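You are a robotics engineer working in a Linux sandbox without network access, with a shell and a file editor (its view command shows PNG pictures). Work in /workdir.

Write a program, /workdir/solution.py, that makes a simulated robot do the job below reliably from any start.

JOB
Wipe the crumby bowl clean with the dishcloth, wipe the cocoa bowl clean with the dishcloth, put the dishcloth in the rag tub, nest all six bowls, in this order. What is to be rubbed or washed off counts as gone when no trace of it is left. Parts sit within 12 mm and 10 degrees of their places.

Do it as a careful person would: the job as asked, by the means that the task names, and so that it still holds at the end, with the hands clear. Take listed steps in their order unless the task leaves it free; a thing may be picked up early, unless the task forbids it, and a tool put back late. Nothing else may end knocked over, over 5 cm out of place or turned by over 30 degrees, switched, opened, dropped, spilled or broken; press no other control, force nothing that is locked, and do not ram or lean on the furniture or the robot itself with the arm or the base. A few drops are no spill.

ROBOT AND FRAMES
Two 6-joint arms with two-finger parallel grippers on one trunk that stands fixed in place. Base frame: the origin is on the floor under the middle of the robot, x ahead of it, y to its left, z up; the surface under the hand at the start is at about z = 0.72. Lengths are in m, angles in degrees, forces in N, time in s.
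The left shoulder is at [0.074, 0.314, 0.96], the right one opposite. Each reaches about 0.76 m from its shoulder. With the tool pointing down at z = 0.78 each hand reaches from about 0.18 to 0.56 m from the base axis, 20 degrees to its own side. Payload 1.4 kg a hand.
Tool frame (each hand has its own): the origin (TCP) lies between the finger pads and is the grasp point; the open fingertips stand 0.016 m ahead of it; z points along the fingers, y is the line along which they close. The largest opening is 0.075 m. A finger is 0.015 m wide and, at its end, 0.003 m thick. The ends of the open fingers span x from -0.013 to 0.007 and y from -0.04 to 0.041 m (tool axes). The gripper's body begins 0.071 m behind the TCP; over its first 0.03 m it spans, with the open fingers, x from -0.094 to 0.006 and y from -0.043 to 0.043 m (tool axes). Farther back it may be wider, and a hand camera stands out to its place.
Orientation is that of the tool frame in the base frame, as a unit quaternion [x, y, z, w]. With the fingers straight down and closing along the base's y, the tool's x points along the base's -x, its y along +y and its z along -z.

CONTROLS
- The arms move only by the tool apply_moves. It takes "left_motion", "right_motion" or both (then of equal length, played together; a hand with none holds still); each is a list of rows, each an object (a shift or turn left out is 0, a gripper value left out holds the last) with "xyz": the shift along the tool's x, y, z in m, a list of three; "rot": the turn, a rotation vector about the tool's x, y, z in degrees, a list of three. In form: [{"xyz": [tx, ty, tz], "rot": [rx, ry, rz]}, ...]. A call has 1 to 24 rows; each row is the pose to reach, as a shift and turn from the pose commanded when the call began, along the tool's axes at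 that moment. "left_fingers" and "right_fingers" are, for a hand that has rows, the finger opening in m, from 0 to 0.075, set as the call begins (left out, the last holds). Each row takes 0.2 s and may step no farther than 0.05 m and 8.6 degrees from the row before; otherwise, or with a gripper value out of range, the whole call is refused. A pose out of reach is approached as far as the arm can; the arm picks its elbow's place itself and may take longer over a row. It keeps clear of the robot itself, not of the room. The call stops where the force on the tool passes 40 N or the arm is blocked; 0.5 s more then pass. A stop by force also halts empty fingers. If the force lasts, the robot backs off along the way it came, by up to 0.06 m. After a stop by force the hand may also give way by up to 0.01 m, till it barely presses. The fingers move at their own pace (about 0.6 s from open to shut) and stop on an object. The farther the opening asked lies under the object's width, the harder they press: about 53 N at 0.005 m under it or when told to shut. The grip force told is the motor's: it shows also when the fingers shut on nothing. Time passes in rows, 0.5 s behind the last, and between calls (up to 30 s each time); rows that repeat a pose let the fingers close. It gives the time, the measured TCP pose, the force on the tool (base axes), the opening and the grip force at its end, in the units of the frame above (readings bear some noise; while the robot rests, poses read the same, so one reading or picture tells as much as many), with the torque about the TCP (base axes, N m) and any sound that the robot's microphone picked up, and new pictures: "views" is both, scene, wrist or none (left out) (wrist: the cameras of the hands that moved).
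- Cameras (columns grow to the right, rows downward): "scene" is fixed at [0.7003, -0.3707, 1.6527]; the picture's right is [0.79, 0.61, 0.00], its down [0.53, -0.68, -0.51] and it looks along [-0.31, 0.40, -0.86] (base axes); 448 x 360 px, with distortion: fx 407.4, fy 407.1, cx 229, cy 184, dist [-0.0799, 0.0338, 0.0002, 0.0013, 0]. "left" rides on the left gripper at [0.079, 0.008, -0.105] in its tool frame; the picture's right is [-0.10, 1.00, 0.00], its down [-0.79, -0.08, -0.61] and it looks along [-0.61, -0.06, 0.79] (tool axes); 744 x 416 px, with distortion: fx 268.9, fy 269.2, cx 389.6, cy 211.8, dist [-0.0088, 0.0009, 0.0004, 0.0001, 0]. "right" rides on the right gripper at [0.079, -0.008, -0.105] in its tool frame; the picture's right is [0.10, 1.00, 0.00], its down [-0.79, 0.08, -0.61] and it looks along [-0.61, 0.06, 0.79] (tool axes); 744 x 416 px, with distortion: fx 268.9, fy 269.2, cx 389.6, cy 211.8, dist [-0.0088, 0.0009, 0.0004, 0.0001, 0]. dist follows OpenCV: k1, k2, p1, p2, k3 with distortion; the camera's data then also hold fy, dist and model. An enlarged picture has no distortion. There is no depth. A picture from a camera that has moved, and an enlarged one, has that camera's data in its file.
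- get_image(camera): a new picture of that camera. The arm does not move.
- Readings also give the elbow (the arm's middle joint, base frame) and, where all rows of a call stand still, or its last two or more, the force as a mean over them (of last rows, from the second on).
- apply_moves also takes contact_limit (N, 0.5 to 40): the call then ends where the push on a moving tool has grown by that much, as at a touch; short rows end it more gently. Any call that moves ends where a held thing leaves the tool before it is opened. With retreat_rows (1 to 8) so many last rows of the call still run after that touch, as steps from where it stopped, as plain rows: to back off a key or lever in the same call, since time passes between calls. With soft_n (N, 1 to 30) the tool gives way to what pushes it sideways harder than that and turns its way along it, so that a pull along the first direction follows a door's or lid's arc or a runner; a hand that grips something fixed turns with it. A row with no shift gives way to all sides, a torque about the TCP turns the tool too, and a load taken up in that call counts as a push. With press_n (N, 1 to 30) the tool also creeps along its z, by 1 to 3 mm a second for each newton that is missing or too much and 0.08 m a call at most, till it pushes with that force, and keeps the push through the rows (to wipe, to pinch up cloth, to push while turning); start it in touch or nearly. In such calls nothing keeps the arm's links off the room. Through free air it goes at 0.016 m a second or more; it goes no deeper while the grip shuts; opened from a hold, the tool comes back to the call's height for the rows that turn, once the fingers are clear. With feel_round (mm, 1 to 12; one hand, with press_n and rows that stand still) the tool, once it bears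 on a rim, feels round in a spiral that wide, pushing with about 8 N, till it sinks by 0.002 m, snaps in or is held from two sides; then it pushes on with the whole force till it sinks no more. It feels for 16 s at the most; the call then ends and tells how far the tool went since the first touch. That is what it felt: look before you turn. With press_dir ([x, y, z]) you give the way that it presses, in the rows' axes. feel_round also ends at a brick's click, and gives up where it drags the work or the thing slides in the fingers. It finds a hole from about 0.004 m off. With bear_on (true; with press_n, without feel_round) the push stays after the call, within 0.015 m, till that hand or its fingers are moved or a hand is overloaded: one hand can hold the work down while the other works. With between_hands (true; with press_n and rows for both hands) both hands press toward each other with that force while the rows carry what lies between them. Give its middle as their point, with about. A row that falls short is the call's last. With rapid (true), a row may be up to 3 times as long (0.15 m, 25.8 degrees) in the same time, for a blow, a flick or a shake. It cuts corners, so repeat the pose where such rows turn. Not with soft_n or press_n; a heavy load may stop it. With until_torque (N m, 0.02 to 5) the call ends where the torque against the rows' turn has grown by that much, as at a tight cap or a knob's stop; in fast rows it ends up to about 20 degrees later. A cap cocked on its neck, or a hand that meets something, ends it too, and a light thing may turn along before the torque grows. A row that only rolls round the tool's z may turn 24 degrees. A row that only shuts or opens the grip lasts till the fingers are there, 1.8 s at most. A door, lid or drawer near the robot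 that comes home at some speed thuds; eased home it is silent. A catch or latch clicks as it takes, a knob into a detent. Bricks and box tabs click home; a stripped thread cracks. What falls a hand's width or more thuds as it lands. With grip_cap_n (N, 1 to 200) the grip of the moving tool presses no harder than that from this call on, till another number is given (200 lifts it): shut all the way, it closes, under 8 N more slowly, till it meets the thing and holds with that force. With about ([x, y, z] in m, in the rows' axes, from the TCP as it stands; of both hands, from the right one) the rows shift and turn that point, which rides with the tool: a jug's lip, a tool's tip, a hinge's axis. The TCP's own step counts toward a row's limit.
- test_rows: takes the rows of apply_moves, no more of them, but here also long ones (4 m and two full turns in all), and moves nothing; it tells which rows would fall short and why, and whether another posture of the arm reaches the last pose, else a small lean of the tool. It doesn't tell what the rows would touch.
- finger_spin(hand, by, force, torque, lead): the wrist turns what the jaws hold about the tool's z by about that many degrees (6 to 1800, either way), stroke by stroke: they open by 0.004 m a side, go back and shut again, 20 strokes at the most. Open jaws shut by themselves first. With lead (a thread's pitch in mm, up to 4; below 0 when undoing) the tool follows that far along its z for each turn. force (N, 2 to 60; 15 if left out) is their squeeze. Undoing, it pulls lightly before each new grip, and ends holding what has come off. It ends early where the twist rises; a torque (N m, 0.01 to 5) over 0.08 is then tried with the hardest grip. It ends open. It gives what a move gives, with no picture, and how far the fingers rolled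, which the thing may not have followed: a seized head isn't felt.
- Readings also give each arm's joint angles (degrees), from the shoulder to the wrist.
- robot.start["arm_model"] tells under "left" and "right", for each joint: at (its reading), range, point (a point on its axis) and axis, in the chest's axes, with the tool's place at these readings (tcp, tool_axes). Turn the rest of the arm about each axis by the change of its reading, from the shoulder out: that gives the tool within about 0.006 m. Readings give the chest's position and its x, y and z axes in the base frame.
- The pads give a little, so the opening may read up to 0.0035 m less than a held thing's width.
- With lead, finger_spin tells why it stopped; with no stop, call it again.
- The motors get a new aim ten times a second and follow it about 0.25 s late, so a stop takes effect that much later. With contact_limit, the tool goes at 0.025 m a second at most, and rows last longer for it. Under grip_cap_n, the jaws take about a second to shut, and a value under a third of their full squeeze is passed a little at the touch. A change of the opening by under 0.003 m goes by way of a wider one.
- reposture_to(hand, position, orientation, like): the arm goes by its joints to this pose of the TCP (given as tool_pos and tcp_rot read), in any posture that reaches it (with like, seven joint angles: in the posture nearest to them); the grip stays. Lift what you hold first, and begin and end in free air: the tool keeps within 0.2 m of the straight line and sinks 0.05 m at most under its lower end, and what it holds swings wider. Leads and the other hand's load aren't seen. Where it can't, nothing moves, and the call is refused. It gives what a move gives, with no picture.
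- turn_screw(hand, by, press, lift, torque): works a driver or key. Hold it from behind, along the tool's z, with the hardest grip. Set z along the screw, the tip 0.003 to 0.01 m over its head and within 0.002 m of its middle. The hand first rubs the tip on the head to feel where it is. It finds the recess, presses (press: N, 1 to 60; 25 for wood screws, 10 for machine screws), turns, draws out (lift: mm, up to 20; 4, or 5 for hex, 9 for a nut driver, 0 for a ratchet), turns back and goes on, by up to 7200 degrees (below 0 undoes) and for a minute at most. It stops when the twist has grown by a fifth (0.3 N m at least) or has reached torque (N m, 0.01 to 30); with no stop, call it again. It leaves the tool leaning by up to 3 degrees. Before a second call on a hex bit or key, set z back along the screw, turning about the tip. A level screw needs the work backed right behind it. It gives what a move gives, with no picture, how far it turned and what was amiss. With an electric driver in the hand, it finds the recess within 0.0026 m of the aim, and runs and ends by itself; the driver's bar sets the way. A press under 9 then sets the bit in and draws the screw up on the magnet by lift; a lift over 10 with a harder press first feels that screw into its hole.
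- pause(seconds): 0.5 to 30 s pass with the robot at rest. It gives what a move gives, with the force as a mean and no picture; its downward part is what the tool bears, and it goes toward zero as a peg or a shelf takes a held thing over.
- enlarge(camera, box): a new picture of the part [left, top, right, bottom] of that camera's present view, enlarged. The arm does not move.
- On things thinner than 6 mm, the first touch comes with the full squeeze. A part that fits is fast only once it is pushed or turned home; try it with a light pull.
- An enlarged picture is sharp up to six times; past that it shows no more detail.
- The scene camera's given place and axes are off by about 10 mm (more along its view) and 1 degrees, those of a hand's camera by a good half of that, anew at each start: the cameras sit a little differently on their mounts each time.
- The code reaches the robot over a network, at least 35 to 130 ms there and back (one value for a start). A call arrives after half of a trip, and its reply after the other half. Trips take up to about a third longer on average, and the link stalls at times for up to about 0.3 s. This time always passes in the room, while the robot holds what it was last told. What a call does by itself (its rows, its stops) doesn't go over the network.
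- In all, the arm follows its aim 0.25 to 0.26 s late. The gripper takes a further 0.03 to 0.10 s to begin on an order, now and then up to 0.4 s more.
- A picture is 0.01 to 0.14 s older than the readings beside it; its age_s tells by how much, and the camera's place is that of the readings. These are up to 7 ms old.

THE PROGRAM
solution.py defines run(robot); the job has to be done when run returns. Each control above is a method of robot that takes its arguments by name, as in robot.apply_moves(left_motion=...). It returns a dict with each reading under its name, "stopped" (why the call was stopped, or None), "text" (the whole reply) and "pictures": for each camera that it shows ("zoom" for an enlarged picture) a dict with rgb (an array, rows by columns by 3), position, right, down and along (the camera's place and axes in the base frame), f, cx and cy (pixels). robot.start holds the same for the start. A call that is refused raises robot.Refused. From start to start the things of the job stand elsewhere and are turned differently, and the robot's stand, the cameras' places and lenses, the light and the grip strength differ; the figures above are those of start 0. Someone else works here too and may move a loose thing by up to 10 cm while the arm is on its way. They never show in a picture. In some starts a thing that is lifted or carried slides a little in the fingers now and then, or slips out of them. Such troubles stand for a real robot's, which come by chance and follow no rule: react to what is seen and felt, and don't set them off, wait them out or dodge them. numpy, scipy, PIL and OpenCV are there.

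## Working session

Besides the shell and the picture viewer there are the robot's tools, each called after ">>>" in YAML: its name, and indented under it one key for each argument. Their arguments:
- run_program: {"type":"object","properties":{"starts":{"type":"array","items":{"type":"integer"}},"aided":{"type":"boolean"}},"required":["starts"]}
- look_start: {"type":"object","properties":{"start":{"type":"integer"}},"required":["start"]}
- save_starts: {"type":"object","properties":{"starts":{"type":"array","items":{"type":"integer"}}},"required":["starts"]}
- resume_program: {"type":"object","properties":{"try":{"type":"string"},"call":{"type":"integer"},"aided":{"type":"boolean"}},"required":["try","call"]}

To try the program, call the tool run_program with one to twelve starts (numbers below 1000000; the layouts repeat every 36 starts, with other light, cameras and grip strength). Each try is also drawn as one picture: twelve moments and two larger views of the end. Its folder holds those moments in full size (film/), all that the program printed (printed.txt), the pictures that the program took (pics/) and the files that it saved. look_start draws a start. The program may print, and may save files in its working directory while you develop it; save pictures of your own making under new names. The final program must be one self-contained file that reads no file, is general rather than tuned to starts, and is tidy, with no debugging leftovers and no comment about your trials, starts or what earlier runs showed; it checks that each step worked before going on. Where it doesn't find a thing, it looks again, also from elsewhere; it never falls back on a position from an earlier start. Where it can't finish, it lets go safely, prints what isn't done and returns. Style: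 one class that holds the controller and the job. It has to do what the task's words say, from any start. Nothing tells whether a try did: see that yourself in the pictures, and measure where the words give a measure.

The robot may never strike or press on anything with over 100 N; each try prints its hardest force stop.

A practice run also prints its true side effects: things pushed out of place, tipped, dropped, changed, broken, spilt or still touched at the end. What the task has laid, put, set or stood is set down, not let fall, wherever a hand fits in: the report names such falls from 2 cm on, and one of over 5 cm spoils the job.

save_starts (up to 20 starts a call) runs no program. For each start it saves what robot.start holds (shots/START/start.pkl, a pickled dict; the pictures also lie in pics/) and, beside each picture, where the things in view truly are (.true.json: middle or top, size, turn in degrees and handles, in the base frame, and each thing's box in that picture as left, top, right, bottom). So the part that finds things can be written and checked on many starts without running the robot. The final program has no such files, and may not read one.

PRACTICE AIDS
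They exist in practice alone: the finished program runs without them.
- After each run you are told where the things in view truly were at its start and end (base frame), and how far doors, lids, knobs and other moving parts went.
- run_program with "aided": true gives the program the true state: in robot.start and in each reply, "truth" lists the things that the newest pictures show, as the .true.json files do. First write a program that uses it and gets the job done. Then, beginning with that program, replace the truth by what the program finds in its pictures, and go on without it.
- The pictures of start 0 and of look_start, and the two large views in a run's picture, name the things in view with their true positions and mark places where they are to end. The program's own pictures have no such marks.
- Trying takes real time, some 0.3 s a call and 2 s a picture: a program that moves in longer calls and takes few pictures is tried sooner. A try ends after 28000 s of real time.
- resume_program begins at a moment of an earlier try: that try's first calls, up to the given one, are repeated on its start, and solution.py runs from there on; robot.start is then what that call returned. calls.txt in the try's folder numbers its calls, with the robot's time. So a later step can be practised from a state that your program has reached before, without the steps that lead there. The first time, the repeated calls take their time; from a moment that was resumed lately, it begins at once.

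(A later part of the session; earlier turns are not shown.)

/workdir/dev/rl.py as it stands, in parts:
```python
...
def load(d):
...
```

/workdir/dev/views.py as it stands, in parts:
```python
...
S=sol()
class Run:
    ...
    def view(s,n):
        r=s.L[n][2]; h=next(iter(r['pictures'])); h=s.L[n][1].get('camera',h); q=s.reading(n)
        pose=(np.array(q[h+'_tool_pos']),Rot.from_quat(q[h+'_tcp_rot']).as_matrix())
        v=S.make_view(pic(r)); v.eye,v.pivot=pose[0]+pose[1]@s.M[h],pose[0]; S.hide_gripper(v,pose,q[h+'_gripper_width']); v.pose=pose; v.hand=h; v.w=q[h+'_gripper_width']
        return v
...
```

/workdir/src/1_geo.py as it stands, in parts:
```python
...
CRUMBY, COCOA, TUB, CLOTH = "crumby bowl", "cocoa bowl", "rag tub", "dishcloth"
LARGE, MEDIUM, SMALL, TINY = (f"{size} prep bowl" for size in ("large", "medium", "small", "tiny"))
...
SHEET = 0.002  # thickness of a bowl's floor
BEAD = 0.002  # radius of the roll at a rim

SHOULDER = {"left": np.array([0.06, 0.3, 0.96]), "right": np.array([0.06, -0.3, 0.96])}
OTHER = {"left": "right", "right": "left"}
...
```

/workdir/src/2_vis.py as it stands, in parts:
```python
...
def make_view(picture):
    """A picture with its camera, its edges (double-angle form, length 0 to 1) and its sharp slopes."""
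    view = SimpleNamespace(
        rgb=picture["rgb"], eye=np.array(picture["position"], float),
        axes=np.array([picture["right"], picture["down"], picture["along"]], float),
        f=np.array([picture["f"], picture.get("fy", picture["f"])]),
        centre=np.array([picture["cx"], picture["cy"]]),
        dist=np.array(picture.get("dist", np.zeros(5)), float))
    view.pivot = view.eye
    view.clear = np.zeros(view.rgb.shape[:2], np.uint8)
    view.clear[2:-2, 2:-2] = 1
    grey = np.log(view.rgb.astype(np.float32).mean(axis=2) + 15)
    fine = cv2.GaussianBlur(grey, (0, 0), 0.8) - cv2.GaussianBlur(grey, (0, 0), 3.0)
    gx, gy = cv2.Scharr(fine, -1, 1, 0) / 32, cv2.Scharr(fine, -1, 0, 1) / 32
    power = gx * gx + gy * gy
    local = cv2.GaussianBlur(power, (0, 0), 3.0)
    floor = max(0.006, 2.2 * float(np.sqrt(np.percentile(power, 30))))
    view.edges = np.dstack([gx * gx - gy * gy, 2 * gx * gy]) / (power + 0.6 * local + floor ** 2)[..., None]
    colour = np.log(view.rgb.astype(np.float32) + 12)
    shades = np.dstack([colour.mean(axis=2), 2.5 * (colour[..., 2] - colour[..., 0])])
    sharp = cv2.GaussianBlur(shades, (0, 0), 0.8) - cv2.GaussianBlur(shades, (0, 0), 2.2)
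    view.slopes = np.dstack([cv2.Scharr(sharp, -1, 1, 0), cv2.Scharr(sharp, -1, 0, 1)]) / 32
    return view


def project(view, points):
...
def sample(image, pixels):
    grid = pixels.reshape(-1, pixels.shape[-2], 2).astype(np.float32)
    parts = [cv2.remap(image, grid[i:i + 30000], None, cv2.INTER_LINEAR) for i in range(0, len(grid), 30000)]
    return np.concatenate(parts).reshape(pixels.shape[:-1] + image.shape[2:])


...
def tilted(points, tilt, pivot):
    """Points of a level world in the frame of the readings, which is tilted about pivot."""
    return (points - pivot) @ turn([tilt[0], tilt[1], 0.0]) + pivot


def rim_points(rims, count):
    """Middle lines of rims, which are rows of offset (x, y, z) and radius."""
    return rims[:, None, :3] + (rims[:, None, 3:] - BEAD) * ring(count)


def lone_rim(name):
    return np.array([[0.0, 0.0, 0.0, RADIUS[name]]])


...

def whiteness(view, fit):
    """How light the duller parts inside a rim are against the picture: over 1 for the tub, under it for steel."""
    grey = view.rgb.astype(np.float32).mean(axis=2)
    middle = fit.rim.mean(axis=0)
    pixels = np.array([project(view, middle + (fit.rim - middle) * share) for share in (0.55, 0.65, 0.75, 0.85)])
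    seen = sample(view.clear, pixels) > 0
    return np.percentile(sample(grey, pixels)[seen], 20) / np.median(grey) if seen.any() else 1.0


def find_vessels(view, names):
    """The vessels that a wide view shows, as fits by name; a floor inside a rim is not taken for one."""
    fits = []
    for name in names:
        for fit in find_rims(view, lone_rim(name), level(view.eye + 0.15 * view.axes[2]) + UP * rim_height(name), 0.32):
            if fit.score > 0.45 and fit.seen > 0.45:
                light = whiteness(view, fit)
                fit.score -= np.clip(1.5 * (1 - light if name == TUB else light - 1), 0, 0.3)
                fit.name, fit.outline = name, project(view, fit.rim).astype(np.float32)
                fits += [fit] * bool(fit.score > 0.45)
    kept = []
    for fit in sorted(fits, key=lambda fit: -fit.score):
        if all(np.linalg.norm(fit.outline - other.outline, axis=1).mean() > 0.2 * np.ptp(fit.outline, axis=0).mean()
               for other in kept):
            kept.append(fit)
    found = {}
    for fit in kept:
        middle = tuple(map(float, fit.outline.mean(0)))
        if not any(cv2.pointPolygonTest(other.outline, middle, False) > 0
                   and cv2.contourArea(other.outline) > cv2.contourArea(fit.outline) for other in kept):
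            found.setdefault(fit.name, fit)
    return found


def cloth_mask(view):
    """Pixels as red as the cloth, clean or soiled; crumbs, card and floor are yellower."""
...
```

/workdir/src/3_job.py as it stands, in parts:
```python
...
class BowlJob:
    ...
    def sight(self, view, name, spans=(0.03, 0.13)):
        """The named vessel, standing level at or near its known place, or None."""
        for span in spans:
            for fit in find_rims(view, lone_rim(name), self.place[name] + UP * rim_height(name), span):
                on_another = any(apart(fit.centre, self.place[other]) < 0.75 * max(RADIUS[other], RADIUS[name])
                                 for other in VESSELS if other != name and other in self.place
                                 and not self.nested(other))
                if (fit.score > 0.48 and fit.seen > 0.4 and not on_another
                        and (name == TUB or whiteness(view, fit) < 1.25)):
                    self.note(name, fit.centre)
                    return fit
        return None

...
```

```bash
cd /workdir && sed -n 480,940p src/3_job.py
```

```text
            if attempt < 2:
                position, rotation = self.pose(hand)
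                poses = [(self.place[name] + UP * (TABLE + 0.15) + side * 0.085 * unit(level(rotation[:, 1]))
                          - 0.02 * level(rotation[:, 0]), rotation) for side in ((-1, 1), (1, -1))[attempt]]
                costs = [self.strain(hand, [pose], 0.005) + 100 * (attempt and apart(pose[0], position) < 0.05)
                         for pose in poses]
                if min(costs) >= 10:
                    continue
                watcher, pose = hand, poses[int(np.argmin(costs))]
            else:
                watcher = OTHER[hand] if attempt == 2 else hand
                pose = self.outlook(watcher, self.place[name] + UP * TABLE, 0.28)
                if self.strain(watcher, [pose], 0.075) >= 10:
                    continue
            self.travel(watcher, pose)
            view = self.look(watcher)
            fit = self.sight(view, name)
            if fit is None:
                continue
            floor = fit.centre - UP * HEIGHT[name] + ring(16) * (RADIUS[name] * FLOOR_SHARE + 0.008)
            pixels = project(view, tilted(floor, fit.tilt, view.pivot))
            size = view.rgb.shape[1::-1]
            box = np.r_[pixels.min(0).clip(0, size), pixels.max(0).clip(0, size)].astype(int)
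            if min(box[2:] - box[:2]) < 30:
                continue
            picture = self.robot.enlarge(camera=watcher, box=box.tolist())["pictures"]["zoom"]
            close = self.view_of(watcher, (picture, self.pose(watcher), self.opening(watcher)))
            traces, share = find_traces(close, name, fit)
            if len(traces) or share > 0.95:
                return traces
        return np.zeros((1, 3))

    def tub_poses(self, hand):
        """Poses over and in the tub, the latter as deep as the hand fits."""
        place, now = self.place[TUB], self.pose(hand)[1]
        outward, options = unit(level(place - SHOULDER[hand])), []
        for yaw in np.arctan2(outward[1], outward[0]) + np.radians(np.arange(-105, 106, 15)):
            for lean in np.radians((0, 10, 18, 26, 32, 38, 44)):
                rotation = pointing_down(yaw, lean, outward)
                for lift in (0.02, 0.032, 0.044, 0.056):
                    low = place + UP * (TABLE + lift) - FINGERTIP * rotation[:, 2], rotation
                    high = shifted(low, UP * (0.135 - lift) - outward * 0.015 * lean)
                    cost = self.strain(hand, [low, high], 0.028, inside=TUB)
                    cost += 2 * lean + 50 * lift + 0.3 * np.linalg.norm(turn_vector(now.T @ rotation))
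                    options.append((cost, len(options), high, low))
        cost, _, high, low = min(options)
        if cost > 16:
            raise RuntimeError("the rag tub is out of reach")
        return high, low

    def stow_cloth(self):
        """Lowers the cloth onto the tub's floor and checks that all of it is inside."""
        hand = self.wiper
        for _ in range(4):
            if not self.holds(hand):
                if self.cloth_in_tub(hand):
                    return
                self.pick_cloth(hand)
            self.hover_and_sight(hand, TUB, lambda: self.tub_poses(hand)[0])
            if not self.holds(hand):
                continue
            high, low = self.tub_poses(hand)
            self.move(hand, line(self.pose(hand), high) + line(high, low, 0.02))
            self.cloth_moved(hand)
            self.let_go(hand, 0.028)
            self.go(hand, high, 0.03)
            if self.cloth_in_tub(hand):
                return
        raise RuntimeError("the dishcloth does not lie in the rag tub")

    def let_go(self, hand, opening):
        self.grip(hand, opening)
        self.holding[hand] = None

    def cloth_in_tub(self, hand):
        for distance in (0.22, 0.28):
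            self.travel(hand, self.outlook(hand, self.place[TUB] + UP * rim_height(TUB), distance), 0.075)
            view = self.look(hand)
            fit = self.sight(view, TUB)
            if fit is not None:
                mouth = np.zeros_like(view.clear)
                cv2.fillConvexPoly(mouth, project(view, fit.rim).astype(np.int32), 1)
                red = cloth_mask(view)
                around = cv2.dilate(mouth, np.ones((61, 61))) - cv2.dilate(mouth, np.ones((5, 5)))
                inside, outside = (red * mouth).sum(), (red * around).sum()
                if inside > 0.04 * mouth.sum():
                    self.note(CLOTH, fit.centre)
                    return outside < 0.01 * mouth.sum()
        return False

    # ------------------------------------------------------------ the bowls

    def free_spots(self, name, movable=()):
        """Spots among the things where this one could stand, each with the movable things in its way."""
        hull = ConvexHull(self.table_corners).equations
        low, high = np.min(self.table_corners, axis=0), np.max(self.table_corners, axis=0)
        spots = []
        for x in np.arange(max(low[0], PLATFORM_FRONT + 0.06), high[0], 0.01):
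            for y in np.arange(low[1], high[1], 0.01):
                spot = np.array([x, y, 0.0])
                blockers = [other for other, place in self.place.items()
                            if other != name and apart(spot, place) < RADIUS[name] + RADIUS[other] + 0.018]
                if (hull @ [x, y, 1] < 0).all() and all(other in movable for other in blockers):
                    spots.append((spot, blockers))
        return spots

    def bring_within_reach(self, name):
        """If the wiping hand cannot get at the bowl, moves it closer, and first what stands in the way."""
        for _ in range(5):
            here = self.known(name)
            stretch = apart(here, SHOULDER[self.wiper])
            if stretch > 0.56:
                self.look_round(name)
                here = self.place[name]
            if apart(here, SHOULDER[self.wiper]) < 0.605 and self.wipe_stance(self.wiper, name):
                return
            spots = [(apart(spot, here) + 0.15 * len(blockers), spot, blockers)
                     for spot, blockers in self.free_spots(name, BOWLS[2:])
                     if 0.28 < apart(spot, SHOULDER[self.wiper]) < 0.585 and spot[0] > 0.27 and apart(spot, here) > 0.02]
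            if not spots:
                break
            _, spot, blockers = min(spots, key=lambda option: option[0])
            if not blockers:
                self.transfer(name, spot)
                continue
            other = blockers[0]
            room = [aside for aside, _ in self.free_spots(other)
                    if apart(aside, spot) > RADIUS[name] + RADIUS[other] + 0.035
                    and min(apart(aside, shoulder) for shoulder in SHOULDER.values()) < 0.58]
            if not room:
                break
            self.transfer(other, min(room, key=lambda aside: apart(aside, self.place[other])
                                     - 4 * min(0.035, self.elbow_room(other, aside))))
        raise RuntimeError(f"the {name} cannot be brought within reach of the cloth")

    def elbow_room(self, name, spot):
        return min(apart(spot, place) - RADIUS[name] - RADIUS[other]
                   for other, place in self.place.items() if other != name)

    def look_round(self, name):
        """Takes the places of a bowl and its neighbours from one picture."""
        for _ in range(3):
            hand = min(SHOULDER, key=lambda hand: apart(self.place[name], SHOULDER[hand]))
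            inward = unit(level(SHOULDER[self.wiper] - self.place[name]))
            self.travel(hand, self.outlook(hand, self.place[name] + 0.05 * inward + UP * TABLE, 0.38))
            view = self.look(hand)
            if self.sight(view, name):
                for other in VESSELS:
                    if other != name and other in self.place and apart(self.place[other], self.place[name]) < 0.3:
                        self.sight(view, other, spans=(0.03,))
                return
            self.search(name)

    def plan_grip(self, name, centre, goal, hands=tuple(SHOULDER)):
        """The hand, azimuth, side and lean for a grip on the rim that also suits the goal."""
        azimuths, options = np.radians(np.arange(0, 360, 15)), []
        neighbours = self.nest if apart(centre, self.place[CRUMBY]) < 0.05 else ()
        at_goal = self.nest if apart(goal, self.place[CRUMBY]) < 0.03 else ()
        for hand in hands:
            if max(apart(SHOULDER[hand], centre), apart(SHOULDER[hand], goal)) > 0.82:
                continue
            for side in (1, -1):
                ends = []
                for azimuth in azimuths:
                    pose = rim_grip(name, goal + UP * rim_height(name), azimuth, side, FLARE[name])
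                    ends.append((self.strain(hand, [pose, shifted(pose, 0.085 * UP)], 0.014, ignore=(name, *at_goal)),
                                 posture(hand, pose).angles[5]))
                for extra in np.radians((0, 7, 14, 20)):
                    for azimuth in azimuths:
                        pose = rim_grip(name, centre, azimuth, side, FLARE[name] + extra)
                        cost = self.strain(hand, [pose, shifted(pose, 0.085 * UP), self.grip_hover(pose)],
                                           self.grip_opening(name), ignore=(name, *neighbours)) + 9 * extra
                        roll = posture(hand, pose).angles[5]
                        cost += min(end + 0.25 * abs(roll - end_roll) for end, end_roll in ends)
                        options.append((cost + 0.5 * apart(SHOULDER[hand], centre), hand, azimuth, side,
                                        FLARE[name] + extra))
        if not options or min(options)[0] > 12:
            raise RuntimeError(f"the {name} is out of reach")
        return min(options)[1:]

    @staticmethod
    def grip_opening(name):
        return 0.032 if name == TINY else 0.038

    @staticmethod
    def grip_hover(pose):
        return shifted(backed(pose, 0.05), 0.05 * UP)

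    def pick_bowl(self, name, goal):
        """Takes the bowl by its rim; gives the hand, or None if the grip has to be tried again."""
        centre = self.known(name) + UP * rim_height(name)
        hand, azimuth, side, lean = self.plan_grip(name, centre, goal)
        grip = rim_grip(name, centre, azimuth, side, lean)
        self.travel(hand, self.grip_hover(grip), self.grip_opening(name))
        for stage in (0.035, 0.0, None):
            fit = self.sight(self.look(hand), name, (0.03, 0.13) if stage else (0.015,))
            if fit is None or apart(fit.centre, centre) > (0.04 if stage else 0.014):
                self.go(hand, self.grip_hover(grip))
                if stage:
                    fit or self.relocate(hand, name)
                return None
            centre = fit.centre
            position, rotation = rim_grip(name, centre, azimuth, side, lean)
            grip = position, turn([*fit.tilt, 0.0]).T @ rotation
            if stage is not None:
                self.go(hand, backed(grip, stage), 0.025 if stage else 0.012)
            elif np.linalg.norm(position - self.pose(hand)[0]) > 0.003:
                self.go(hand, (position, self.pose(hand)[1]))
        self.grip(hand, 0.0)
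        self.holding[hand] = name
        self.grasp = np.array([-0.004, 0.0, FINGERTIP + 2 * BEAD - BITE[name], -side * FLARE[name], 0.0])
        self.go(hand, shifted(self.pose(hand), 0.025 * UP), 0.01)
        if self.holds(hand) and self.sight_held(hand, self.look(hand)):
            return hand
        self.put_aside(hand)
        return None

    def relocate(self, hand, name):
        """Looks again, from above and then from everywhere, for a bowl that is not where it was."""
        self.travel(hand, self.outlook(hand, self.place[name] + UP * rim_height(name), 0.3))
        if not self.sight(self.look(hand), name):
            self.search(name)

    @property
    def in_hand(self):
        """Rim centre and upward axis of the held bowl in the tool frame."""
        centre, axes = held_bowl(next(name for name in self.holding.values() if name in BOWLS), self.grasp)
        return centre, axes[:, 2]

    def sight_held(self, hand, view):
        """Measures how the bowl sits in the fingers, and hides it in the view; false if not seen."""
        name, (position, rotation) = self.holding[hand], self.pose(hand)
        fit = find_held(view, (position, rotation), name, np.r_[-0.004, 0.0, self.grasp[2:]], 1.0)
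        if fit.score > 0.45:
            self.grasp = fit.state
        centre, axes = held_bowl(name, self.grasp)
        body = [ring(24) * RADIUS[name] * share - UP * HEIGHT[name] * depth
                for share, depth in ((1.0, 0.0), (0.82, 0.55), (FLOOR_SHARE + 0.04, 1.0))]
        hide(view, position + (centre + np.vstack(body) @ axes.T) @ rotation.T, margin=3)
        return fit.score > 0.45

    def holding_pose(self, rotation, centre):
        """The pose nearest this rotation that holds the bowl level with its rim's centre here."""
        rotation = turn(righting(rotation @ self.in_hand[1])) @ rotation
        return centre - rotation @ self.in_hand[0], rotation

    def carrying_height(self, name, start, end):
        """The rim's height at which a held bowl just clears what stands along this way."""
        way = [start + (end - start) * t for t in np.linspace(0, 1, 12)]
        beneath = [HEIGHT[other] for other, place in self.place.items() if other != name
                   and min(apart(point, place) for point in way) < RADIUS[name] + RADIUS[other] + 0.008]
        return rim_height(name) + max(beneath, default=0.0) + 0.02

    def carry(self, hand, goal, among):
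        """Carries the held bowl, no higher than needed, to above the goal; false if it did not get there."""
        name, start = self.holding[hand], self.pose(hand)
        here = start[0] + start[1] @ self.in_hand[0]
        height = UP * self.carrying_height(name, here, goal)
        lifted = level(here) + height
        lifted[0] = max(lifted[0], min(PLATFORM_FRONT + RADIUS[name] + 0.02, lifted[0] + 0.025))
        first = lifted - start[1] @ self.in_hand[0], start[1]
        upright, options = righting(start[1] @ self.in_hand[1]), []
        for yaw in np.radians(np.arange(-195, 196, 15)):
            count = int(max(apart(here, goal) / 0.03, abs(yaw) / 0.11, np.linalg.norm(upright) / 0.06)) + 2
            shares = np.arange(1, count + 1) / count
            rotations = [turn(UP * yaw * t) @ turn(upright * t) @ start[1] for t in shares]
            path = [(lifted + (goal + height - lifted) * t - rotation @ self.in_hand[0], rotation)
                    for t, rotation in zip(shares, rotations)]
            seat = self.holding_pose(rotations[-1], goal + UP * rim_height(name))
            cost = (1.5 * self.strain(hand, [seat, path[-1], backed(seat, 0.05)], 0.014, ignore=among)
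                    + 0.5 * self.strain(hand, path[::2], 0.006, ignore=among) + 0.2 * abs(yaw))
            options.append((cost, yaw, path))
        return self.move(hand, line(start, first, 0.02) + min(options)[2])

    def transfer(self, name, spot=None):
        """Moves a bowl to a spot on the table or, without one, into the nest; true if it was set down."""
        goal = self.place[CRUMBY] if spot is None else spot
        hand = self.pick_bowl(name, goal)
        if hand is None:
            return False
        for _ in range(4):
            goal = self.place[CRUMBY] if spot is None else spot
            arrived = self.carry(hand, goal, self.nest if spot is None else ())
            self.place[name] = level(self.pose(hand)[0] + self.pose(hand)[1] @ self.in_hand[0])
            if not self.holds(hand):
                self.go(hand, shifted(self.pose(hand), 0.04 * UP))
                return False
            if arrived and spot is not None:
                self.set_down(hand, self.holding_pose(self.pose(hand)[1], spot + UP * rim_height(name)))
                return True
            if arrived and self.seat(hand):
                return True
        self.put_aside(hand)
        return False

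    def find_nest_beside(self, hand):
        """With a bowl held over the nest, steps aside till it no longer hides the nest; a fit or None."""
        name, start = self.holding[hand], self.pose(hand)
        here, inward = start[0] + start[1] @ self.in_hand[0], unit(level(start[1] @ self.in_hand[0]))
        tries = []
        for shift in (0.0, 0.025, 0.05, 0.075, 0.1):
            for rise in (0.0, 0.04, 0.08):
                lift = max(rise, self.carrying_height(name, here, here + inward * shift) - here[2])
                pose = shifted(start, inward * shift + UP * lift)
                hidden = max(0.0, RADIUS[name] - shift - rise * np.tan(FLARE[name]))
                tries.append((self.strain(hand, [pose], 0.006) + 40 * hidden + 12 * rise + 4 * shift, len(tries), pose))
        poses = [min(tries)[2]] + [shifted(start, 0.05 * UP + 0.1 * turn(UP * angle) @ inward)
                                   for angle in (np.pi / 2, np.pi, -np.pi / 2)]
        for pose in poses:
            if self.strain(hand, [pose], 0.006) < 10:
                high = shifted(self.pose(hand), UP * min(0.02, max(0.0, pose[0][2] - self.pose(hand)[0][2])))
                self.move(hand, line(self.pose(hand), high) + line(high, pose, 0.03))
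                if not self.holds(hand):
                    break
                view = self.look(hand)
                self.sight_held(hand, view)
                fit = self.sight_nest(view)
                if fit:
                    return fit
        return None

    def seat_pose(self, hand, nest):
        """The pose that sets the held bowl in the middle of the innermost one."""
        name, inner = self.holding[hand], level(list(self.nest.values())[-1])
        centre = nest.centre + inner - unit(inner) * min(0.002, np.linalg.norm(inner)) + self.nest_depth(name)
        error = turn([*nest.tilt, 0.0])
        position, rotation = self.holding_pose(error @ self.pose(hand)[1], centre)
        return position, error.T @ rotation

    @staticmethod
    def nest_depth(name):
        return UP * (HEIGHT[name] - HEIGHT[CRUMBY] + BOWLS.index(name) * SHEET)

    def seat(self, hand):
        """Lowers the held bowl into the nest, steering by the rims; false if the nest is not below it."""
        expected = self.place[CRUMBY]
        first = nest = self.find_nest_beside(hand)
        if nest is None or apart(nest.centre, expected) > 0.025:
            return False
        hover = HEIGHT[self.holding[hand]] + 0.02
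        for gap in (hover, 0.028, 0.012):
            seat = self.seat_pose(hand, nest)
            now, above = self.pose(hand), shifted(seat, UP * gap)
            over = shifted(above, UP * max(0.0, now[0][2] - above[0][2]) * (gap == hover))
            arrived = self.move(hand, line(now, over, 0.03 if gap == hover else 0.012) + line(over, above, 0.02))
            if not self.holds(hand):
                return False
            view = self.look(hand)
            self.sight_held(hand, view)
            guess = np.r_[nest.centre, nest.tilt]
            fit = fit_rims(view, self.nest_rims(), guess, guess, np.array([0.004, 0.004, 0.002, 0.008, 0.008]),
                           view.pivot, 0.005)
            if not arrived or (fit.seen > 0.15 and fit.score < 0.5 * min(0.5, fit.seen / 0.6)):
                self.go(hand, shifted(seat, UP * hover), 0.02)
                return False
            if fit.seen > 0.2 and apart(fit.centre, first.centre) < 0.009:
                nest = fit
        self.set_down(hand, self.seat_pose(hand, nest))
        return True

    def set_down(self, hand, seat):
        """Lowers the held bowl till it bears, opens just enough and draws out along its wall."""
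        name = self.holding[hand]
        self.go(hand, shifted(seat, 0.004 * UP), 0.01)
        for _ in range(6):
            before = self.pose(hand)
            aim = np.r_[seat[0][:2], before[0][2] - 0.004]
            self.go(hand, (aim, seat[1]), 0.003, touching=True)
            if before[0][2] - self.pose(hand)[0][2] < 0.002 and before[0][2] < seat[0][2] + 0.008:
                break
        rest = self.pose(hand)
        self.place[name] = level(rest[0] + rest[1] @ self.in_hand[0])
        self.let_go(hand, self.opening(hand) + 0.009)
        self.lead[hand] = np.clip(self.lead[hand], -self.lag[hand], self.lag[hand])
        clear = backed((rest[0], self.pose(hand)[1]), 0.026)
        for _ in range(3):
            if self.move(hand, line(self.pose(hand), clear, 0.006) + line(clear, shifted(clear, 0.04 * UP), 0.02)):
                break

    def put_aside(self, hand):
        """Sets what the hand holds on the nearest free spot of the table."""
        name = self.holding[hand]
        if not self.holds(hand):
            self.go(hand, shifted(self.pose(hand), 0.05 * UP))
            return
        position, rotation = self.pose(hand)
        here = level(position if name == CLOTH else position + rotation @ self.in_hand[0])
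        spots = [spot for spot, _ in self.free_spots(name) if 0.22 < apart(spot, SHOULDER[hand]) < 0.5]
        if self.elbow_room(name, here) > -0.004 and (name != CLOTH or not spots):
            spots = [here]
        spot = min(spots, key=lambda spot: apart(spot, here), default=here)
        if name == CLOTH:
            rotation = self.pinch_rotation(hand, spot, 0.0, None)
            self.travel(hand, (spot + UP * (TABLE + 0.15), rotation))
            self.go(hand, (spot + UP * (TABLE + 0.028), rotation), 0.03)
            self.let_go(hand, 0.05)
            self.go(hand, (spot + UP * (TABLE + 0.13), rotation))
            self.note(CLOTH, spot)
        else:
            if apart(spot, here) > 0.005:
                self.carry(hand, spot, ())
            self.set_down(hand, self.holding_pose(self.pose(hand)[1], spot + UP * rim_height(name)))

    def check_nest(self, hand, names):
        """Looks into the nest from above and takes in those of these bowls that sit level in it."""
        for attempt in range(3):
            self.travel(hand, self.outlook(hand, self.place[CRUMBY] + UP * rim_height(CRUMBY), 0.26 + 0.02 * attempt),
                        0.075)
            view = self.look(hand)
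            found = self.read_nest(view, names)
            self.nest = found or self.nest
            if found is None:
                self.search(CRUMBY)
            elif attempt or len(found) == len(names):
                break
        for name in self.nest:
            self.place[name] = self.place[CRUMBY]

    def read_nest(self, view, names):
        """Offsets of the nested rims from the outermost inwards, as far as each sits level in the last."""
        for span in (0.03, 0.13):
            readings = []
            for outer in find_rims(view, lone_rim(CRUMBY), self.place[CRUMBY] + UP * rim_height(CRUMBY), span):
                if outer.score < 0.45 or outer.seen < 0.5:
                    continue
                offsets, last, worth = {CRUMBY: np.zeros(3)}, np.zeros(3), outer.score
                for name in names[1:]:
                    near = outer.centre + level(last) + self.nest_depth(name)
                    fit = find_rims(view, lone_rim(name), near, 0.009, (0.002, 0.008), outer.tilt, count=2)[0]
                    if fit.score < 0.45 or apart(fit.centre, near) > 0.0125:
                        break
                    offsets[name] = last = level(fit.centre - outer.centre) + self.nest_depth(name)
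                    worth += fit.score
                readings.append((worth, len(readings), outer, offsets))
            if readings:
                _, _, outer, offsets = max(readings)
                self.note(CRUMBY, outer.centre)
                return offsets
        return None

    def nest_bowls(self):
        for _ in range(14):
            if len(self.nest) == len(BOWLS):
                return
            name = BOWLS[len(self.nest)]
            if self.transfer(name) or apart(self.place[name], self.place[CRUMBY]) < RADIUS[CRUMBY]:
                hand = min(SHOULDER, key=lambda hand: apart(self.pose(hand)[0], self.place[CRUMBY]))
                self.check_nest(hand, BOWLS[:len(self.nest) + 1])
        raise RuntimeError(f"the {name} does not sit in the nest")


WIPE_CALLS = 2


def run(robot):
    BowlJob(robot).run()
```

```bash
cd /workdir && cat dev/build.sh dev/foot.py dev/x_nest.py dev/x_grip.py dev/views.py dev/rl.py; nproc; free -g
```

```text
#!/bin/bash
# build.sh            clean solution ; build.sh dev [experiment.py]  with logging footer
cd /workdir; cat src/1_geo.py src/2_vis.py src/3_job.py > ${OUT:-solution.py}
if [ "$1" = dev ]; then
 { echo; echo "_EXPERIMENT = None; _SPY = False"; echo "_TRACED = [n for n in 'survey calibrate sight sight_nest sight_held move press pick_cloth wipe_stance rub traces_in cloth_in_tub plan_grip pick_bowl carry seat set_down transfer check_nest put_aside search relocate bring_within_reach read_nest seat_pose let_go sight_loose'.split() if hasattr(BowlJob, n)]"
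 [ -n "$2" ] && cat $2; cat dev/foot.py; } >> ${OUT:-solution.py}
fi
python -m py_compile ${OUT:-solution.py}


# ======== dev footer
import pickle as _pk, time as _tm, traceback as _tb
_dbg = open('dbg.txt', 'w', buffering=1)
def _fmt(v):
    if isinstance(v, SimpleNamespace):
        if hasattr(v, 'score'): return f"fit{np.round(v.centre*1000,1).tolist()} tilt{np.round(np.degrees(v.tilt),1).tolist()} s{v.score:.2f} v{v.seen:.2f}"
        if hasattr(v, 'area'): return f"cloth{np.round(v.centre[:2],3)} a{v.area:.4f} w{v.whole:.2f}"
        return 'view'
    if isinstance(v, np.ndarray): return str(np.round(v, 3).tolist()) if v.size <= 6 else f'arr{len(v)}'
    if isinstance(v, dict): return '{' + '; '.join(f'{k[:6]}:{_fmt(x)}' for k, x in v.items()) + '}'
    if isinstance(v, (tuple, list)): return '(' + ', '.join(_fmt(x) for x in v[:6]) + ')'
    if isinstance(v, (float, np.floating)): return f'{v:.3f}'
    return str(v)[:40]
class _Rec:
    def __init__(s, robot):
        s._r = robot; s.start = robot.start; s.Refused = robot.Refused; s.n = 0; s.truth = {}; s.t = 0
        s.f = open('log.pkl', 'wb') if getattr(robot, 'replay', False) is not True else None
        s._put('start', {}, robot.start)
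    def _put(s, name, k, r):
        for t in r.get('truth') or []:
            if 'centre' in t and (('bowl' in t['name']) or 'tub' in t['name'] or 'cloth' in t['name']):
                key = CLOTH if 'cloth' in t['name'] else min(VESSELS, key=lambda n: abs(2 * RADIUS[n] - t['size'][0]))
                s.truth[key] = t
        s.t = r.get('time', s.t)
        if s.f:
            r = dict(r); r['pictures'] = {c: dict(p, rgb=None) for c, p in (r.get('pictures') or {}).items()}
            _pk.dump((name, k, r), s.f); s.f.flush()
    def __getattr__(s, name):
        def call(**k):
            r = getattr(s._r, name)(**k); s.n += 1; s._put(name, k, r)
            odd = r.get('stopped') or [f'{a}: {b}' for a, b in r.items() if 'out of reach' in a]
            if odd: print(s.n, '!!', str(odd)[:230], file=_dbg)
            for a, b in r.items():
                if 'sound' in a or 'heard' in a: print(s.n, 'SOUND', a, b, file=_dbg)
            return r
        return call
def _trace(name):
    f = getattr(BowlJob, name)
    def g(self, *a, **k):
        rb = self.robot; n0 = rb.n
        r = f(self, *a, **k); extra = ''
        if _SPY and name in ('let_go', 'set_down'): rb.get_image(camera='scene')
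        nm = next((x for x in a if isinstance(x, str) and x in RADIUS), None)
        if name == 'sight' and r is not None and nm in rb.truth:
            extra = f"err{np.round((r.centre - rb.truth[nm]['centre'] - UP * (HEIGHT[nm] / 2 - BEAD)) * 1000, 1).tolist()}"
        if name in ('read_nest', 'set_down', 'let_go') and CRUMBY in rb.truth:
            c = np.array(rb.truth[CRUMBY]['centre'])
            extra = f'TRUE {c[:2].tolist()} ' + ' '.join(f"{np.round((np.array(rb.truth[b]['centre']) - c) * 1000).astype(int).tolist()}t{rb.truth[b]['tilt']}" for b in BOWLS[1:] if b in rb.truth and apart(rb.truth[b]['centre'], c) < .06)
        shown = _fmt(r)
        if name == 'read_nest' and r: shown = ' '.join(f"{np.round(x[:2] * 1000).astype(int).tolist()}" for n, x in r.items() if n != CRUMBY)
        if name in ('sight_nest', 'seat_pose') and (r is not None) and CRUMBY in rb.truth:
            ft = r if name == 'sight_nest' else a[1]; shown = _fmt(ft); extra = f"err{np.round((ft.centre - rb.truth[CRUMBY]['centre'] - UP * (HEIGHT[CRUMBY] / 2 - BEAD)) * 1000, 1).tolist()}"
        if name == 'sight_held': extra = f"p{np.round(self.grasp[:3] * 1000, 1).tolist()} a{np.round(np.degrees(self.grasp[3:]), 1).tolist()} w{self.opening(a[0])} F{self.reading[a[0] + '_grip_force']}"
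        if name == 'move': shown = f"{r} err{np.round((self.pose(a[0])[0] - a[1][-1][0]) * 1000, 1).tolist()} z{self.pose(a[0])[0][2]} w{self.opening(a[0])}"; a = a[:1]
        if name == 'press': shown = f"{r} {self.pose(a[0])[0].tolist()} F{self.reading[a[0] + '_force']} w{self.opening(a[0])}"; a = a[:2]
        if name == 'survey': extra = ' '.join(f"{n[:3]}{np.round((p - rb.truth[n]['centre'])[:2] * 1000).astype(int).tolist() if n in rb.truth else np.round(p[:2], 3).tolist()}" for n, p in self.place.items())
        if name == 'check_nest': extra = 'lag ' + ' '.join(str(np.round(np.degrees(x), 2).tolist()) for x in self.lag.values())
        if name == 'calibrate': extra = _fmt(self.mount[a[0]] * 1000)
        print(f"{n0}-{rb.n} t{rb.t:.0f} {name}", *[_fmt(x) for x in a if isinstance(x, (str, float, int))], '->', shown, extra, file=_dbg)
        return r
    setattr(BowlJob, name, g)
for _n in _TRACED: _trace(_n)
def run(robot):
    try: (_EXPERIMENT or BowlJob.run)(BowlJob(_Rec(robot)))
    except Exception: _tb.print_exc(file=_dbg); raise
    print('cpu', round(_tm.process_time()), file=_dbg)
def _nest(job):
    try:
        job.survey(VESSELS + (CLOTH,))
        job.nest_bowls()
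    except (RuntimeError, job.robot.Refused) as trouble:
        print('STOP', trouble)
    job.clear_hands()
_EXPERIMENT = _nest
_SPY = True
def _grip(job):
    BITE.update({COCOA: 0.032, LARGE: 0.027, MEDIUM: 0.026})
    FLARE.update({COCOA: np.radians(37), LARGE: np.radians(35), MEDIUM: np.radians(28)})
    try:
        job.survey(VESSELS)
        for name in (COCOA, LARGE, MEDIUM):
            spot = job.place[name]
            hand = job.pick_bowl(name, spot) or job.pick_bowl(name, job.place[name])
            if not hand: continue
            base = job.pose(hand); spot = job.place[name]
            for k in range(8):
                d = UP * 0.065 + heading(k * 2.4) * 0.045 * (k < 7)
                job.go(hand, shifted(base, d), 0.025)
                if not job.holds(hand): break
                if not job.sight_held(hand, job.look(hand)): break
            if job.holds(hand):
                job.set_down(hand, job.holding_pose(job.pose(hand)[1], spot + UP * rim_height(name)))
            job.robot.get_image(camera='scene')
    except (RuntimeError, job.robot.Refused) as trouble:
        print('STOP', trouble)
_EXPERIMENT = _grip
"""calibrated views of a logged run"""
import sys,re; sys.path.insert(0,'dev')
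from rl import *
from scipy.spatial.transform import Rotation as Rot
S=sol()
class Run:
    def __init__(s,run):
        s.L=load(run); s.dbg=open(f'runs/{run}/dbg.txt').read().split('\n'); s.M={}
        for line in s.dbg:
            m=re.match(r'\S+ \S+ calibrate (\w+) -> None (.*)',line)
            if m: s.M[m[1]]=np.array(eval(m[2]))/1000
    def reading(s,n):
        while 'left_tool_pos' not in s.L[n][2]: n-=1
        return s.L[n][2]
    def view(s,n):
        r=s.L[n][2]; h=next(iter(r['pictures'])); h=s.L[n][1].get('camera',h); q=s.reading(n)
        pose=(np.array(q[h+'_tool_pos']),Rot.from_quat(q[h+'_tcp_rot']).as_matrix())
        v=S.make_view(pic(r)); v.eye,v.pivot=pose[0]+pose[1]@s.M[h],pose[0]; S.hide_gripper(v,pose,q[h+'_gripper_width']); v.pose=pose; v.hand=h; v.w=q[h+'_gripper_width']
        return v
    def truth(s,n):
        T={}
        for _,_,r in s.L[:n+1]:
            for t in r.get('truth') or []:
                if 'centre' in t and ('bowl' in t['name'] or 'tub' in t['name']): T[min(S.VESSELS,key=lambda k:abs(2*S.RADIUS[k]-t['size'][0]))]=t
        return T
def draw(v,*rims,g=0.7):
    im=(255*(v.rgb/255)**g).astype(np.uint8).copy()
    for k,r in enumerate(rims):
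        for p in S.project(v,r).reshape(-1,2)[::2]: cv2.circle(im,tuple(np.round(p).astype(int).tolist()),1,[(255,0,0),(0,255,0),(0,120,255),(255,255,0)][k%4],-1)
    return im
import pickle,glob,json,cv2,numpy as np,sys,os,importlib.util
def load(d):
    L=[]
    files=sorted(f for f in glob.glob(f'runs/{d}/pics/*.png') if '/000_' not in f)
    if not os.path.exists(f'runs/{d}/log.pkl'):
        L=[('start',{},{})]
        for line in open(f'runs/{d}/calls.txt'):
            n=line.split()[3]; r={}
            if n in ('get_image','enlarge'):
                f=files.pop(0); r={'pictures':{f[:-4].split('_')[-1]:dict(json.load(open(f[:-3]+'json')),file=f)}}
            L.append((n,{},r))
        return L
    with open(f'runs/{d}/log.pkl','rb') as f:
        while True:
            try: L.append(pickle.load(f))
            except Exception: break
    for n,k,r in L:
        for c,p in r['pictures'].items(): p['file']=f'runs/{d}/pics/000_{c}.png' if n=='start' else files.pop(0) if files else None
    return L
def pic(r,c=None):
    c=c or next(iter(r['pictures'])); p=r['pictures'][c]; return dict(p,rgb=cv2.imread(p['file'])[...,::-1].copy())
def sol():
    os.system('OUT=/tmp/clean.py dev/build.sh')
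    spec=importlib.util.spec_from_file_location('S','/tmp/clean.py'); S=importlib.util.module_from_spec(spec); spec.loader.exec_module(S); return S
def mosaic(ims,out,ncol=2,w=744):
    ims=[cv2.resize(i,(w,int(i.shape[0]*w/i.shape[1])),interpolation=cv2.INTER_AREA) for i in ims]; h=max(i.shape[0] for i in ims)
    M=np.zeros((h*((len(ims)+ncol-1)//ncol),w*ncol,3),np.uint8)
    for k,i in enumerate(ims): M[k//ncol*h:k//ncol*h+i.shape[0],k%ncol*w:k%ncol*w+w]=i
    cv2.imwrite(out,M[...,::-1])
def label(im,t):
    im=np.ascontiguousarray(im); cv2.putText(im,str(t),(5,22),0,0.7,(255,255,0),2); return im
if __name__=='__main__':
    L=load(sys.argv[1]); ns=list(map(int,sys.argv[3:])); nc=int(sys.argv[2])
    mosaic([label((255*(pic(L[n][2])['rgb']/255)**0.75).astype(np.uint8),n) for n in ns],'dev/a.png',nc,744 if nc<3 else 1500//nc)
2
               total        used        free      shared  buff/cache   available
Mem:               3           0           3           0           0           3
Swap:              0           0           0
```

```bash
cd /workdir && cat dev/fake.py; cat dev/set1.py; ls runs; cat shots/2/pics/*scene*.true.json | head -c 2500
```

```text
"""kinematic fake robot + mocked vision, for testing planners on all layouts"""
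import sys, os, pickle, json, time, importlib.util, numpy as np
from types import SimpleNamespace as NS
os.system('OUT=/tmp/clean.py dev/build.sh')
spec=importlib.util.spec_from_file_location('S','/tmp/clean.py'); S=importlib.util.module_from_spec(spec); spec.loader.exec_module(S)
from scipy.spatial.transform import Rotation
def truth(s):
    T={}
    for c in ('scene','left','right'):
        for t in json.load(open(f'shots/{s}/pics/000_{c}.true.json'))['things']:
            if 'top' in t and 'tub' in t['name']: T[S.TUB]=S.level(t['top'])
            if 'bowl' in t['name']:
                T[min(S.BOWLS,key=lambda n:abs(2*S.RADIUS[n]-t['size'][0]))]=S.level(t['centre'])
            if 'cloth' in t['name']: T[S.CLOTH]=S.level(t['centre'])
    return T
class Refused(Exception): pass
class Fake:
    Refused=Refused
    def __init__(s,n):
        s.start=pickle.load(open(f'shots/{n}/start.pkl','rb')); s.T=truth(n); s.r=dict(s.start); s.t=0; s.calls=0; s.pics=0; s.ev=[]
        s.cmd={h:(np.array(s.r[h+'_tool_pos']),Rotation.from_quat(s.r[h+'_tcp_rot']).as_matrix()) for h in S.SHOULDER}
        s.q={h:S.posture(h,s.cmd[h]).angles for h in s.cmd}; s.job=None; s.gap=1; s.free=99; s.ct=0
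    def apply_moves(s,**k):
        s.calls+=1; h='left' if 'left_motion' in k else 'right'; rows=k[h+'_motion']; p,R=s.cmd[h]; assert 1<=len(rows)<=24,len(rows)
        dt=0.2*len(rows)+0.5; s.t+=dt; s.ct+=dt*(S.CLOTH in s.job.holding.values())
        last=(p,R)
        for r in rows:
            pose=(p+R@r['xyz'],R@S.turn(np.radians(r['rot'])))
            assert np.linalg.norm(pose[0]-last[0])<=0.05 and np.degrees(np.linalg.norm(S.turn_vector(last[1].T@pose[1])))<=8.6,('row',)
            last=pose; f=S.freedom(h,pose)
            if f<s.free: s.free=f; s.free_at=s.where()
            q=S.posture(h,pose).angles; s.q[h]=np.clip(s.q[h],q-S.JOINT_LAG,q+S.JOINT_LAG)
            w=s.where()
            if s.job.place and w.split('>')[-2:][0] in ('travel','park','carry'):
                g=s.job.clearance(h,pose,s.r[h+'_gripper_width'],ignore=s.job.nest if 'carry' in w else ())
                if g<s.gap: s.gap=g; s.gap_at=w
        s.cmd[h]=last; m=S.pose_of(h,s.q[h])
        if 'press_n' in k: m=(np.r_[m[0][:2],0.741],m[1]); s.cmd[h]=S.shifted(m,-0.011*S.UP); s.q[h]=S.posture(h,m).angles
        if 'set_down' in s.where() and s.job.holding[h] in S.BOWLS:
            z=(m[0]+m[1]@s.job.in_hand[0])[2]; m=S.shifted(m,S.UP*max(0,S.rim_height(s.job.holding[h])+0.002-z))
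        s.r=dict(s.r,stopped=None); s.r[h+'_tool_pos']=m[0].tolist(); s.r[h+'_tcp_rot']=Rotation.from_matrix(m[1]).as_quat().tolist()
        if h+'_fingers' in k: s.r[h+'_gripper_width']=max(0.005,k[h+'_fingers'])
        return s.r
    def where(s):
        f=sys._getframe(); out=[]
        while f:
            if f.f_code.co_filename=='/tmp/clean.py': out.append(f.f_code.co_name)
            f=f.f_back
        return '>'.join(n for n in out[::-1] if n not in ('run','send','go','<lambda>'))
class Job(S.BowlJob):
    def snapshot(s,h): s.robot.pics+=1; return None
    def calibrate(s,h,shots): s.mount[h]=np.array([0.079,0,-0.105])
    def view_of(s,h,shot): return NS(pivot=None)
    def things_in(s,v,h): return [(0.9,n,p) for n,p in s.robot.T.items()]
    def fit(s,n,p): return NS(centre=S.level(p)+S.UP*S.rim_height(n),tilt=np.zeros(2),normal=S.UP,score=.9,seen=.9)
    def sight(s,v,n,spans=None): s.note(n,s.robot.T[n]); return s.fit(n,s.robot.T[n])
    def sight_nest(s,v): return s.fit(S.CRUMBY,s.robot.T[S.CRUMBY])
    def read_nest(s,v,names): return {n:s.nest_depth(n) for n in names}
    def sight_held(s,*a): return True
    def set_down(s,h,seat):
        n=s.holding[h]; super().set_down(h,seat); s.robot.T[n]=s.place[n]
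        if S.apart(s.place[n],s.place[S.CRUMBY])>.03 or n==S.CRUMBY: s.robot.ev.append(f'{n[:4]}->{np.round(s.place[n][:2],2)}')
    def plan_grip(s,*a,**k):
        r=super().plan_grip(*a,**k); s.robot.ev.append(f'{r[0][0]}{np.degrees(r[3]):.0f}'); return r
    def wipe_stance(s,*a):
        r=super().wipe_stance(*a); s.st=r; return r
    def rub(s,h,n,st,t): s.robot.ev.append(f'w{np.degrees(st[1]):.0f}'); return super().rub(h,n,st,t)
    def tub_poses(s,h):
        r=super().tub_poses(h); s.tp=r; return r
    def traces_in(s,h,n): return []
    def cloth_in_tub(s,h):
        lo=s.tp[1]; s.robot.ev.append(f'tub{np.degrees(np.arccos(-lo[1][2,2])):.0f}/{(lo[0]+.016*lo[1][:,2])[2]-.72:.3f}'); s.place[S.CLOTH]=s.place[S.TUB]; return True
if __name__=='__main__':
    for n in map(int,sys.argv[1:] or range(36)):
        rb=Fake(n); j=Job(rb); rb.job=j; S.find_cloth=lambda v,*a:NS(centre=rb.T[S.CLOTH],whole=1,area=.01,yaw=0.1); t=time.process_time(); S.fit_rims=lambda v,r,g,*a:NS(centre=g[:3],tilt=g[3:],seen=.5,score=.8)
        S.print=lambda m:rb.ev.append('' if m.startswith('All') else '<<'+m+'>>')
        j.run()
        print(n,f'cpu{time.process_time()-t:.0f} t{rb.t:.0f}/{rb.ct:.0f} n{rb.calls} p{rb.pics} free{rb.free:.1f}',rb.free_at[-40:] if rb.free<1 else '',f'gap{rb.gap*1000:.0f}',rb.gap_at[-40:] if rb.gap<0.002 else '',*rb.ev,flush=True)
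"""collect fits of true vessels in survey + approach pictures with features"""
import sys,time; sys.path.insert(0,'dev')
from views import *
import fake
out=[]
runs=[f'009_start{s}' for s in (0,2,5,10,17,23)]+[f'010_start{s}' for s in (1,3)]
for run in runs:
    R=Run(run); st=int(run.split('start')[1]); T=fake.truth(st)
    if st==23: T[S.TUB]=np.array([.522,-.224,0])
    last=int([l for l in R.dbg if ' survey ' in l][0].split()[0].split('-')[1])
    for n,(nm,k,r) in enumerate(R.L[:last+1]):
        if nm!='get_image': continue
        v=R.view(n)
        for name in S.VESSELS:
            c=T[name]+S.UP*S.rim_height(name); px=S.project(v,c)
            if not(0<px[0]<744 and 0<px[1]<416): continue
            f=S.find_rims(v,S.lone_rim(name),c,0.035)[0]
            if f.score>.5 and f.seen>.45: out.append((run,n,name,f.state,f.score,f.seen))
pickle.dump(out,open('/tmp/set1.pkl','wb')); print(len(out))
002_start1
004_start0
005_start0
006_start0
007_start0
007_start10
007_start2
008_start0
008_start10
008_start17
008_start2
009_start0
009_start10
009_start17
009_start2
009_start23
009_start5
010_start0
010_start1
010_start10
010_start17
010_start2
010_start23
010_start3
010_start5
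{"time_s": 0.0, "things": [{"name": "dishcloth", "centre": [0.415, -0.398, 0.725], "corners": [[0.459, -0.345, 0.733], [0.356, -0.355, 0.727], [0.358, -0.448, 0.721], [0.489, -0.435, 0.724]], "top_z": 0.735, "box": [137, 239, 189, 285]}, {"name": "crumby bowl", "centre": [0.563, -0.01, 0.75], "size": [0.221, 0.221, 0.059], "yaw": -90.0, "tilt": 0, "foot_top_z": [0.72, 0.779], "box": [235, 146, 307, 202]}, {"name": "cocoa bowl", "centre": [0.421, -0.231, 0.747], "size": [0.191, 0.191, 0.054], "yaw": -93.0, "tilt": 0, "foot_top_z": [0.72, 0.775], "box": [162, 181, 229, 237]}, {"name": "rag tub", "top": [0.736, -0.295, 0.724], "size": [0.094, 0.094], "yaw": -72.0}, {"name": "prep bowl", "centre": [0.445, 0.186, 0.745], "size": [0.163, 0.163, 0.05], "yaw": -93.0, "tilt": 0, "foot_top_z": [0.72, 0.77], "box": [239, 111, 284, 145]}, {"name": "prep bowl", "centre": [0.8, 0.214, 0.743], "size": [0.135, 0.135, 0.046], "yaw": -128.0, "tilt": 0, "foot_top_z": [0.72, 0.765], "box": [341, 138, 382, 171]}, {"name": "prep bowl", "centre": [0.442, 0.38, 0.74], "size": [0.109, 0.109, 0.041], "yaw": -35.0, "tilt": 0, "foot_top_z": [0.72, 0.761], "box": [266, 91, 294, 112]}, {"name": "prep bowl", "centre": [0.379, 0.024, 0.738], "size": [0.083, 0.083, 0.036], "yaw": -81.0, "tilt": 0, "foot_top_z": [0.72, 0.757], "box": [212, 142, 237, 163]}]}
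```

```bash
cd /workdir && export OMP_NUM_THREADS=1 && ls -la /tmp/set1.pkl && python - <<'E'
import re
p='src/2_vis.py'; s=open(p).read()
a=s.index('def whiteness'); b=s.index('def find_vessels')
s=s[:a]+'''def gloss(view, fit):
    """How far the glints inside a rim outshine its duller parts: under GLOSSY for the tub, over it for steel."""
    middle = fit.rim.mean(axis=0)
    pixels = np.array([project(view, middle + (fit.rim - middle) * share) for share in np.arange(0.1, 0.85, 0.05)])
    seen = (sample(view.clear, pixels) > 0) & (sample(cv2.dilate(cloth_mask(view), np.ones((13, 13))), pixels) == 0)
    return np.ptp(np.percentile(sample(view.grey, pixels)[seen], (20, 97))) if seen.mean() > 0.2 else GLOSSY


'''+s[b:]
s=s.replace('''    grey = np.log(view.rgb.astype(np.float32).mean(axis=2) + 15)
    fine = cv2.GaussianBlur(grey, (0, 0), 0.8) - cv2.GaussianBlur(grey, (0, 0), 3.0)
''','''    view.grey = np.log(view.rgb.astype(np.float32).mean(axis=2) + 15)
    fine = cv2.GaussianBlur(view.grey, (0, 0), 0.8) - cv2.GaussianBlur(view.grey, (0, 0), 3.0)
''')
s=s.replace('''                light = whiteness(view, fit)
                fit.score -= np.clip(1.5 * (1 - light if name == TUB else light - 1), 0, 0.3)
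''','''                fit.score -= np.clip(3 * (gloss(view, fit) - GLOSSY) * (1 if name == TUB else -1), 0, 0.3)
''')
open(p,'w').write(s)
p='src/1_geo.py'; s=open(p).read()
s=s.replace('''BEAD = 0.002  # radius of the roll at a rim
''','''BEAD = 0.002  # radius of the roll at a rim
GLOSSY = 0.48  # log contrast inside a vessel that parts the steel bowls from the matt tub
''')
open(p,'w').write(s)
p='src/3_job.py'; s=open(p).read()
s=s.replace("(name == TUB or whiteness(view, fit) < 1.25)","(name not in (LARGE, MEDIUM) or gloss(view, fit) > 0.8 * GLOSSY)")
open(p,'w').write(s)
E
cat > dev/t_gloss.py <<'E'
import sys; sys.path.insert(0,'dev')
from views import *
from types import SimpleNamespace as NS
D=pickle.load(open('/tmp/set1.pkl','rb')); G={}; RR={}
for run,n,name,state,score,seen in D:
    R=RR.setdefault(run,None) or Run(run); RR[run]=R; v=R.view(n)
    rim=S.tilted(state[:3]+S.rim_points(S.lone_rim(name),100),state[3:],v.pivot)[0]
    G.setdefault(name,[]).append(S.gloss(v,NS(rim=rim)))
for k,g in G.items(): print(k,len(g),np.round(sorted(g),2).tolist())
E
python dev/t_gloss.py
```

```text
-rw-r--r-- 1 agent agent 22390 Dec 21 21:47 /tmp/set1.pkl
crumby bowl 32 [0.25, 0.48, 0.5, 0.53, 0.68, 0.75, 0.75, 0.77, 0.8, 0.82, 0.82, 0.84, 0.88, 0.88, 0.92, 1.05, 1.05, 1.08, 1.08, 1.08, 1.1, 1.11, 1.11, 1.16, 1.16, 1.16, 1.17, 1.19, 1.21, 1.21, 1.21, 1.26]
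cocoa bowl 25 [0.44, 0.47, 0.55, 0.61, 0.63, 0.63, 0.63, 0.64, 0.65, 0.67, 0.67, 0.68, 0.69, 0.69, 0.77, 0.8, 0.83, 0.85, 0.86, 0.95, 0.95, 0.96, 1.18, 1.22, 1.25]
medium prep bowl 24 [0.52, 0.59, 0.62, 0.67, 0.71, 0.72, 0.75, 0.77, 0.87, 0.89, 0.89, 0.9, 0.95, 0.97, 0.97, 0.98, 0.99, 0.99, 1.01, 1.03, 1.05, 1.08, 1.19, 1.21]
tiny prep bowl 24 [0.28, 0.38, 0.38, 0.38, 0.41, 0.44, 0.45, 0.51, 0.57, 0.62, 0.67, 0.68, 0.75, 0.81, 0.82, 0.84, 0.89, 0.89, 1.21, 1.28, 1.35, 1.44, 1.53, 1.7]
rag tub 38 [0.1, 0.11, 0.15, 0.19, 0.19, 0.2, 0.2, 0.21, 0.21, 0.21, 0.23, 0.23, 0.24, 0.25, 0.26, 0.27, 0.27, 0.27, 0.28, 0.28, 0.29, 0.3, 0.3, 0.31, 0.31, 0.32, 0.33, 0.33, 0.33, 0.33, 0.34, 0.35, 0.35, 0.35, 0.35, 0.36, 0.37, 1.2]
large prep bowl 22 [0.56, 0.57, 0.58, 0.59, 0.59, 0.62, 0.62, 0.63, 0.63, 0.65, 0.66, 0.68, 0.75, 0.77, 0.77, 0.78, 0.8, 0.93, 1.08, 1.08, 1.11, 1.18]
small prep bowl 20 [0.44, 0.48, 0.49, 0.53, 0.54, 0.54, 0.58, 0.6, 0.6, 0.62, 0.64, 0.65, 0.67, 0.68, 0.7, 0.71, 0.72, 0.75, 0.77, 1.02]
```

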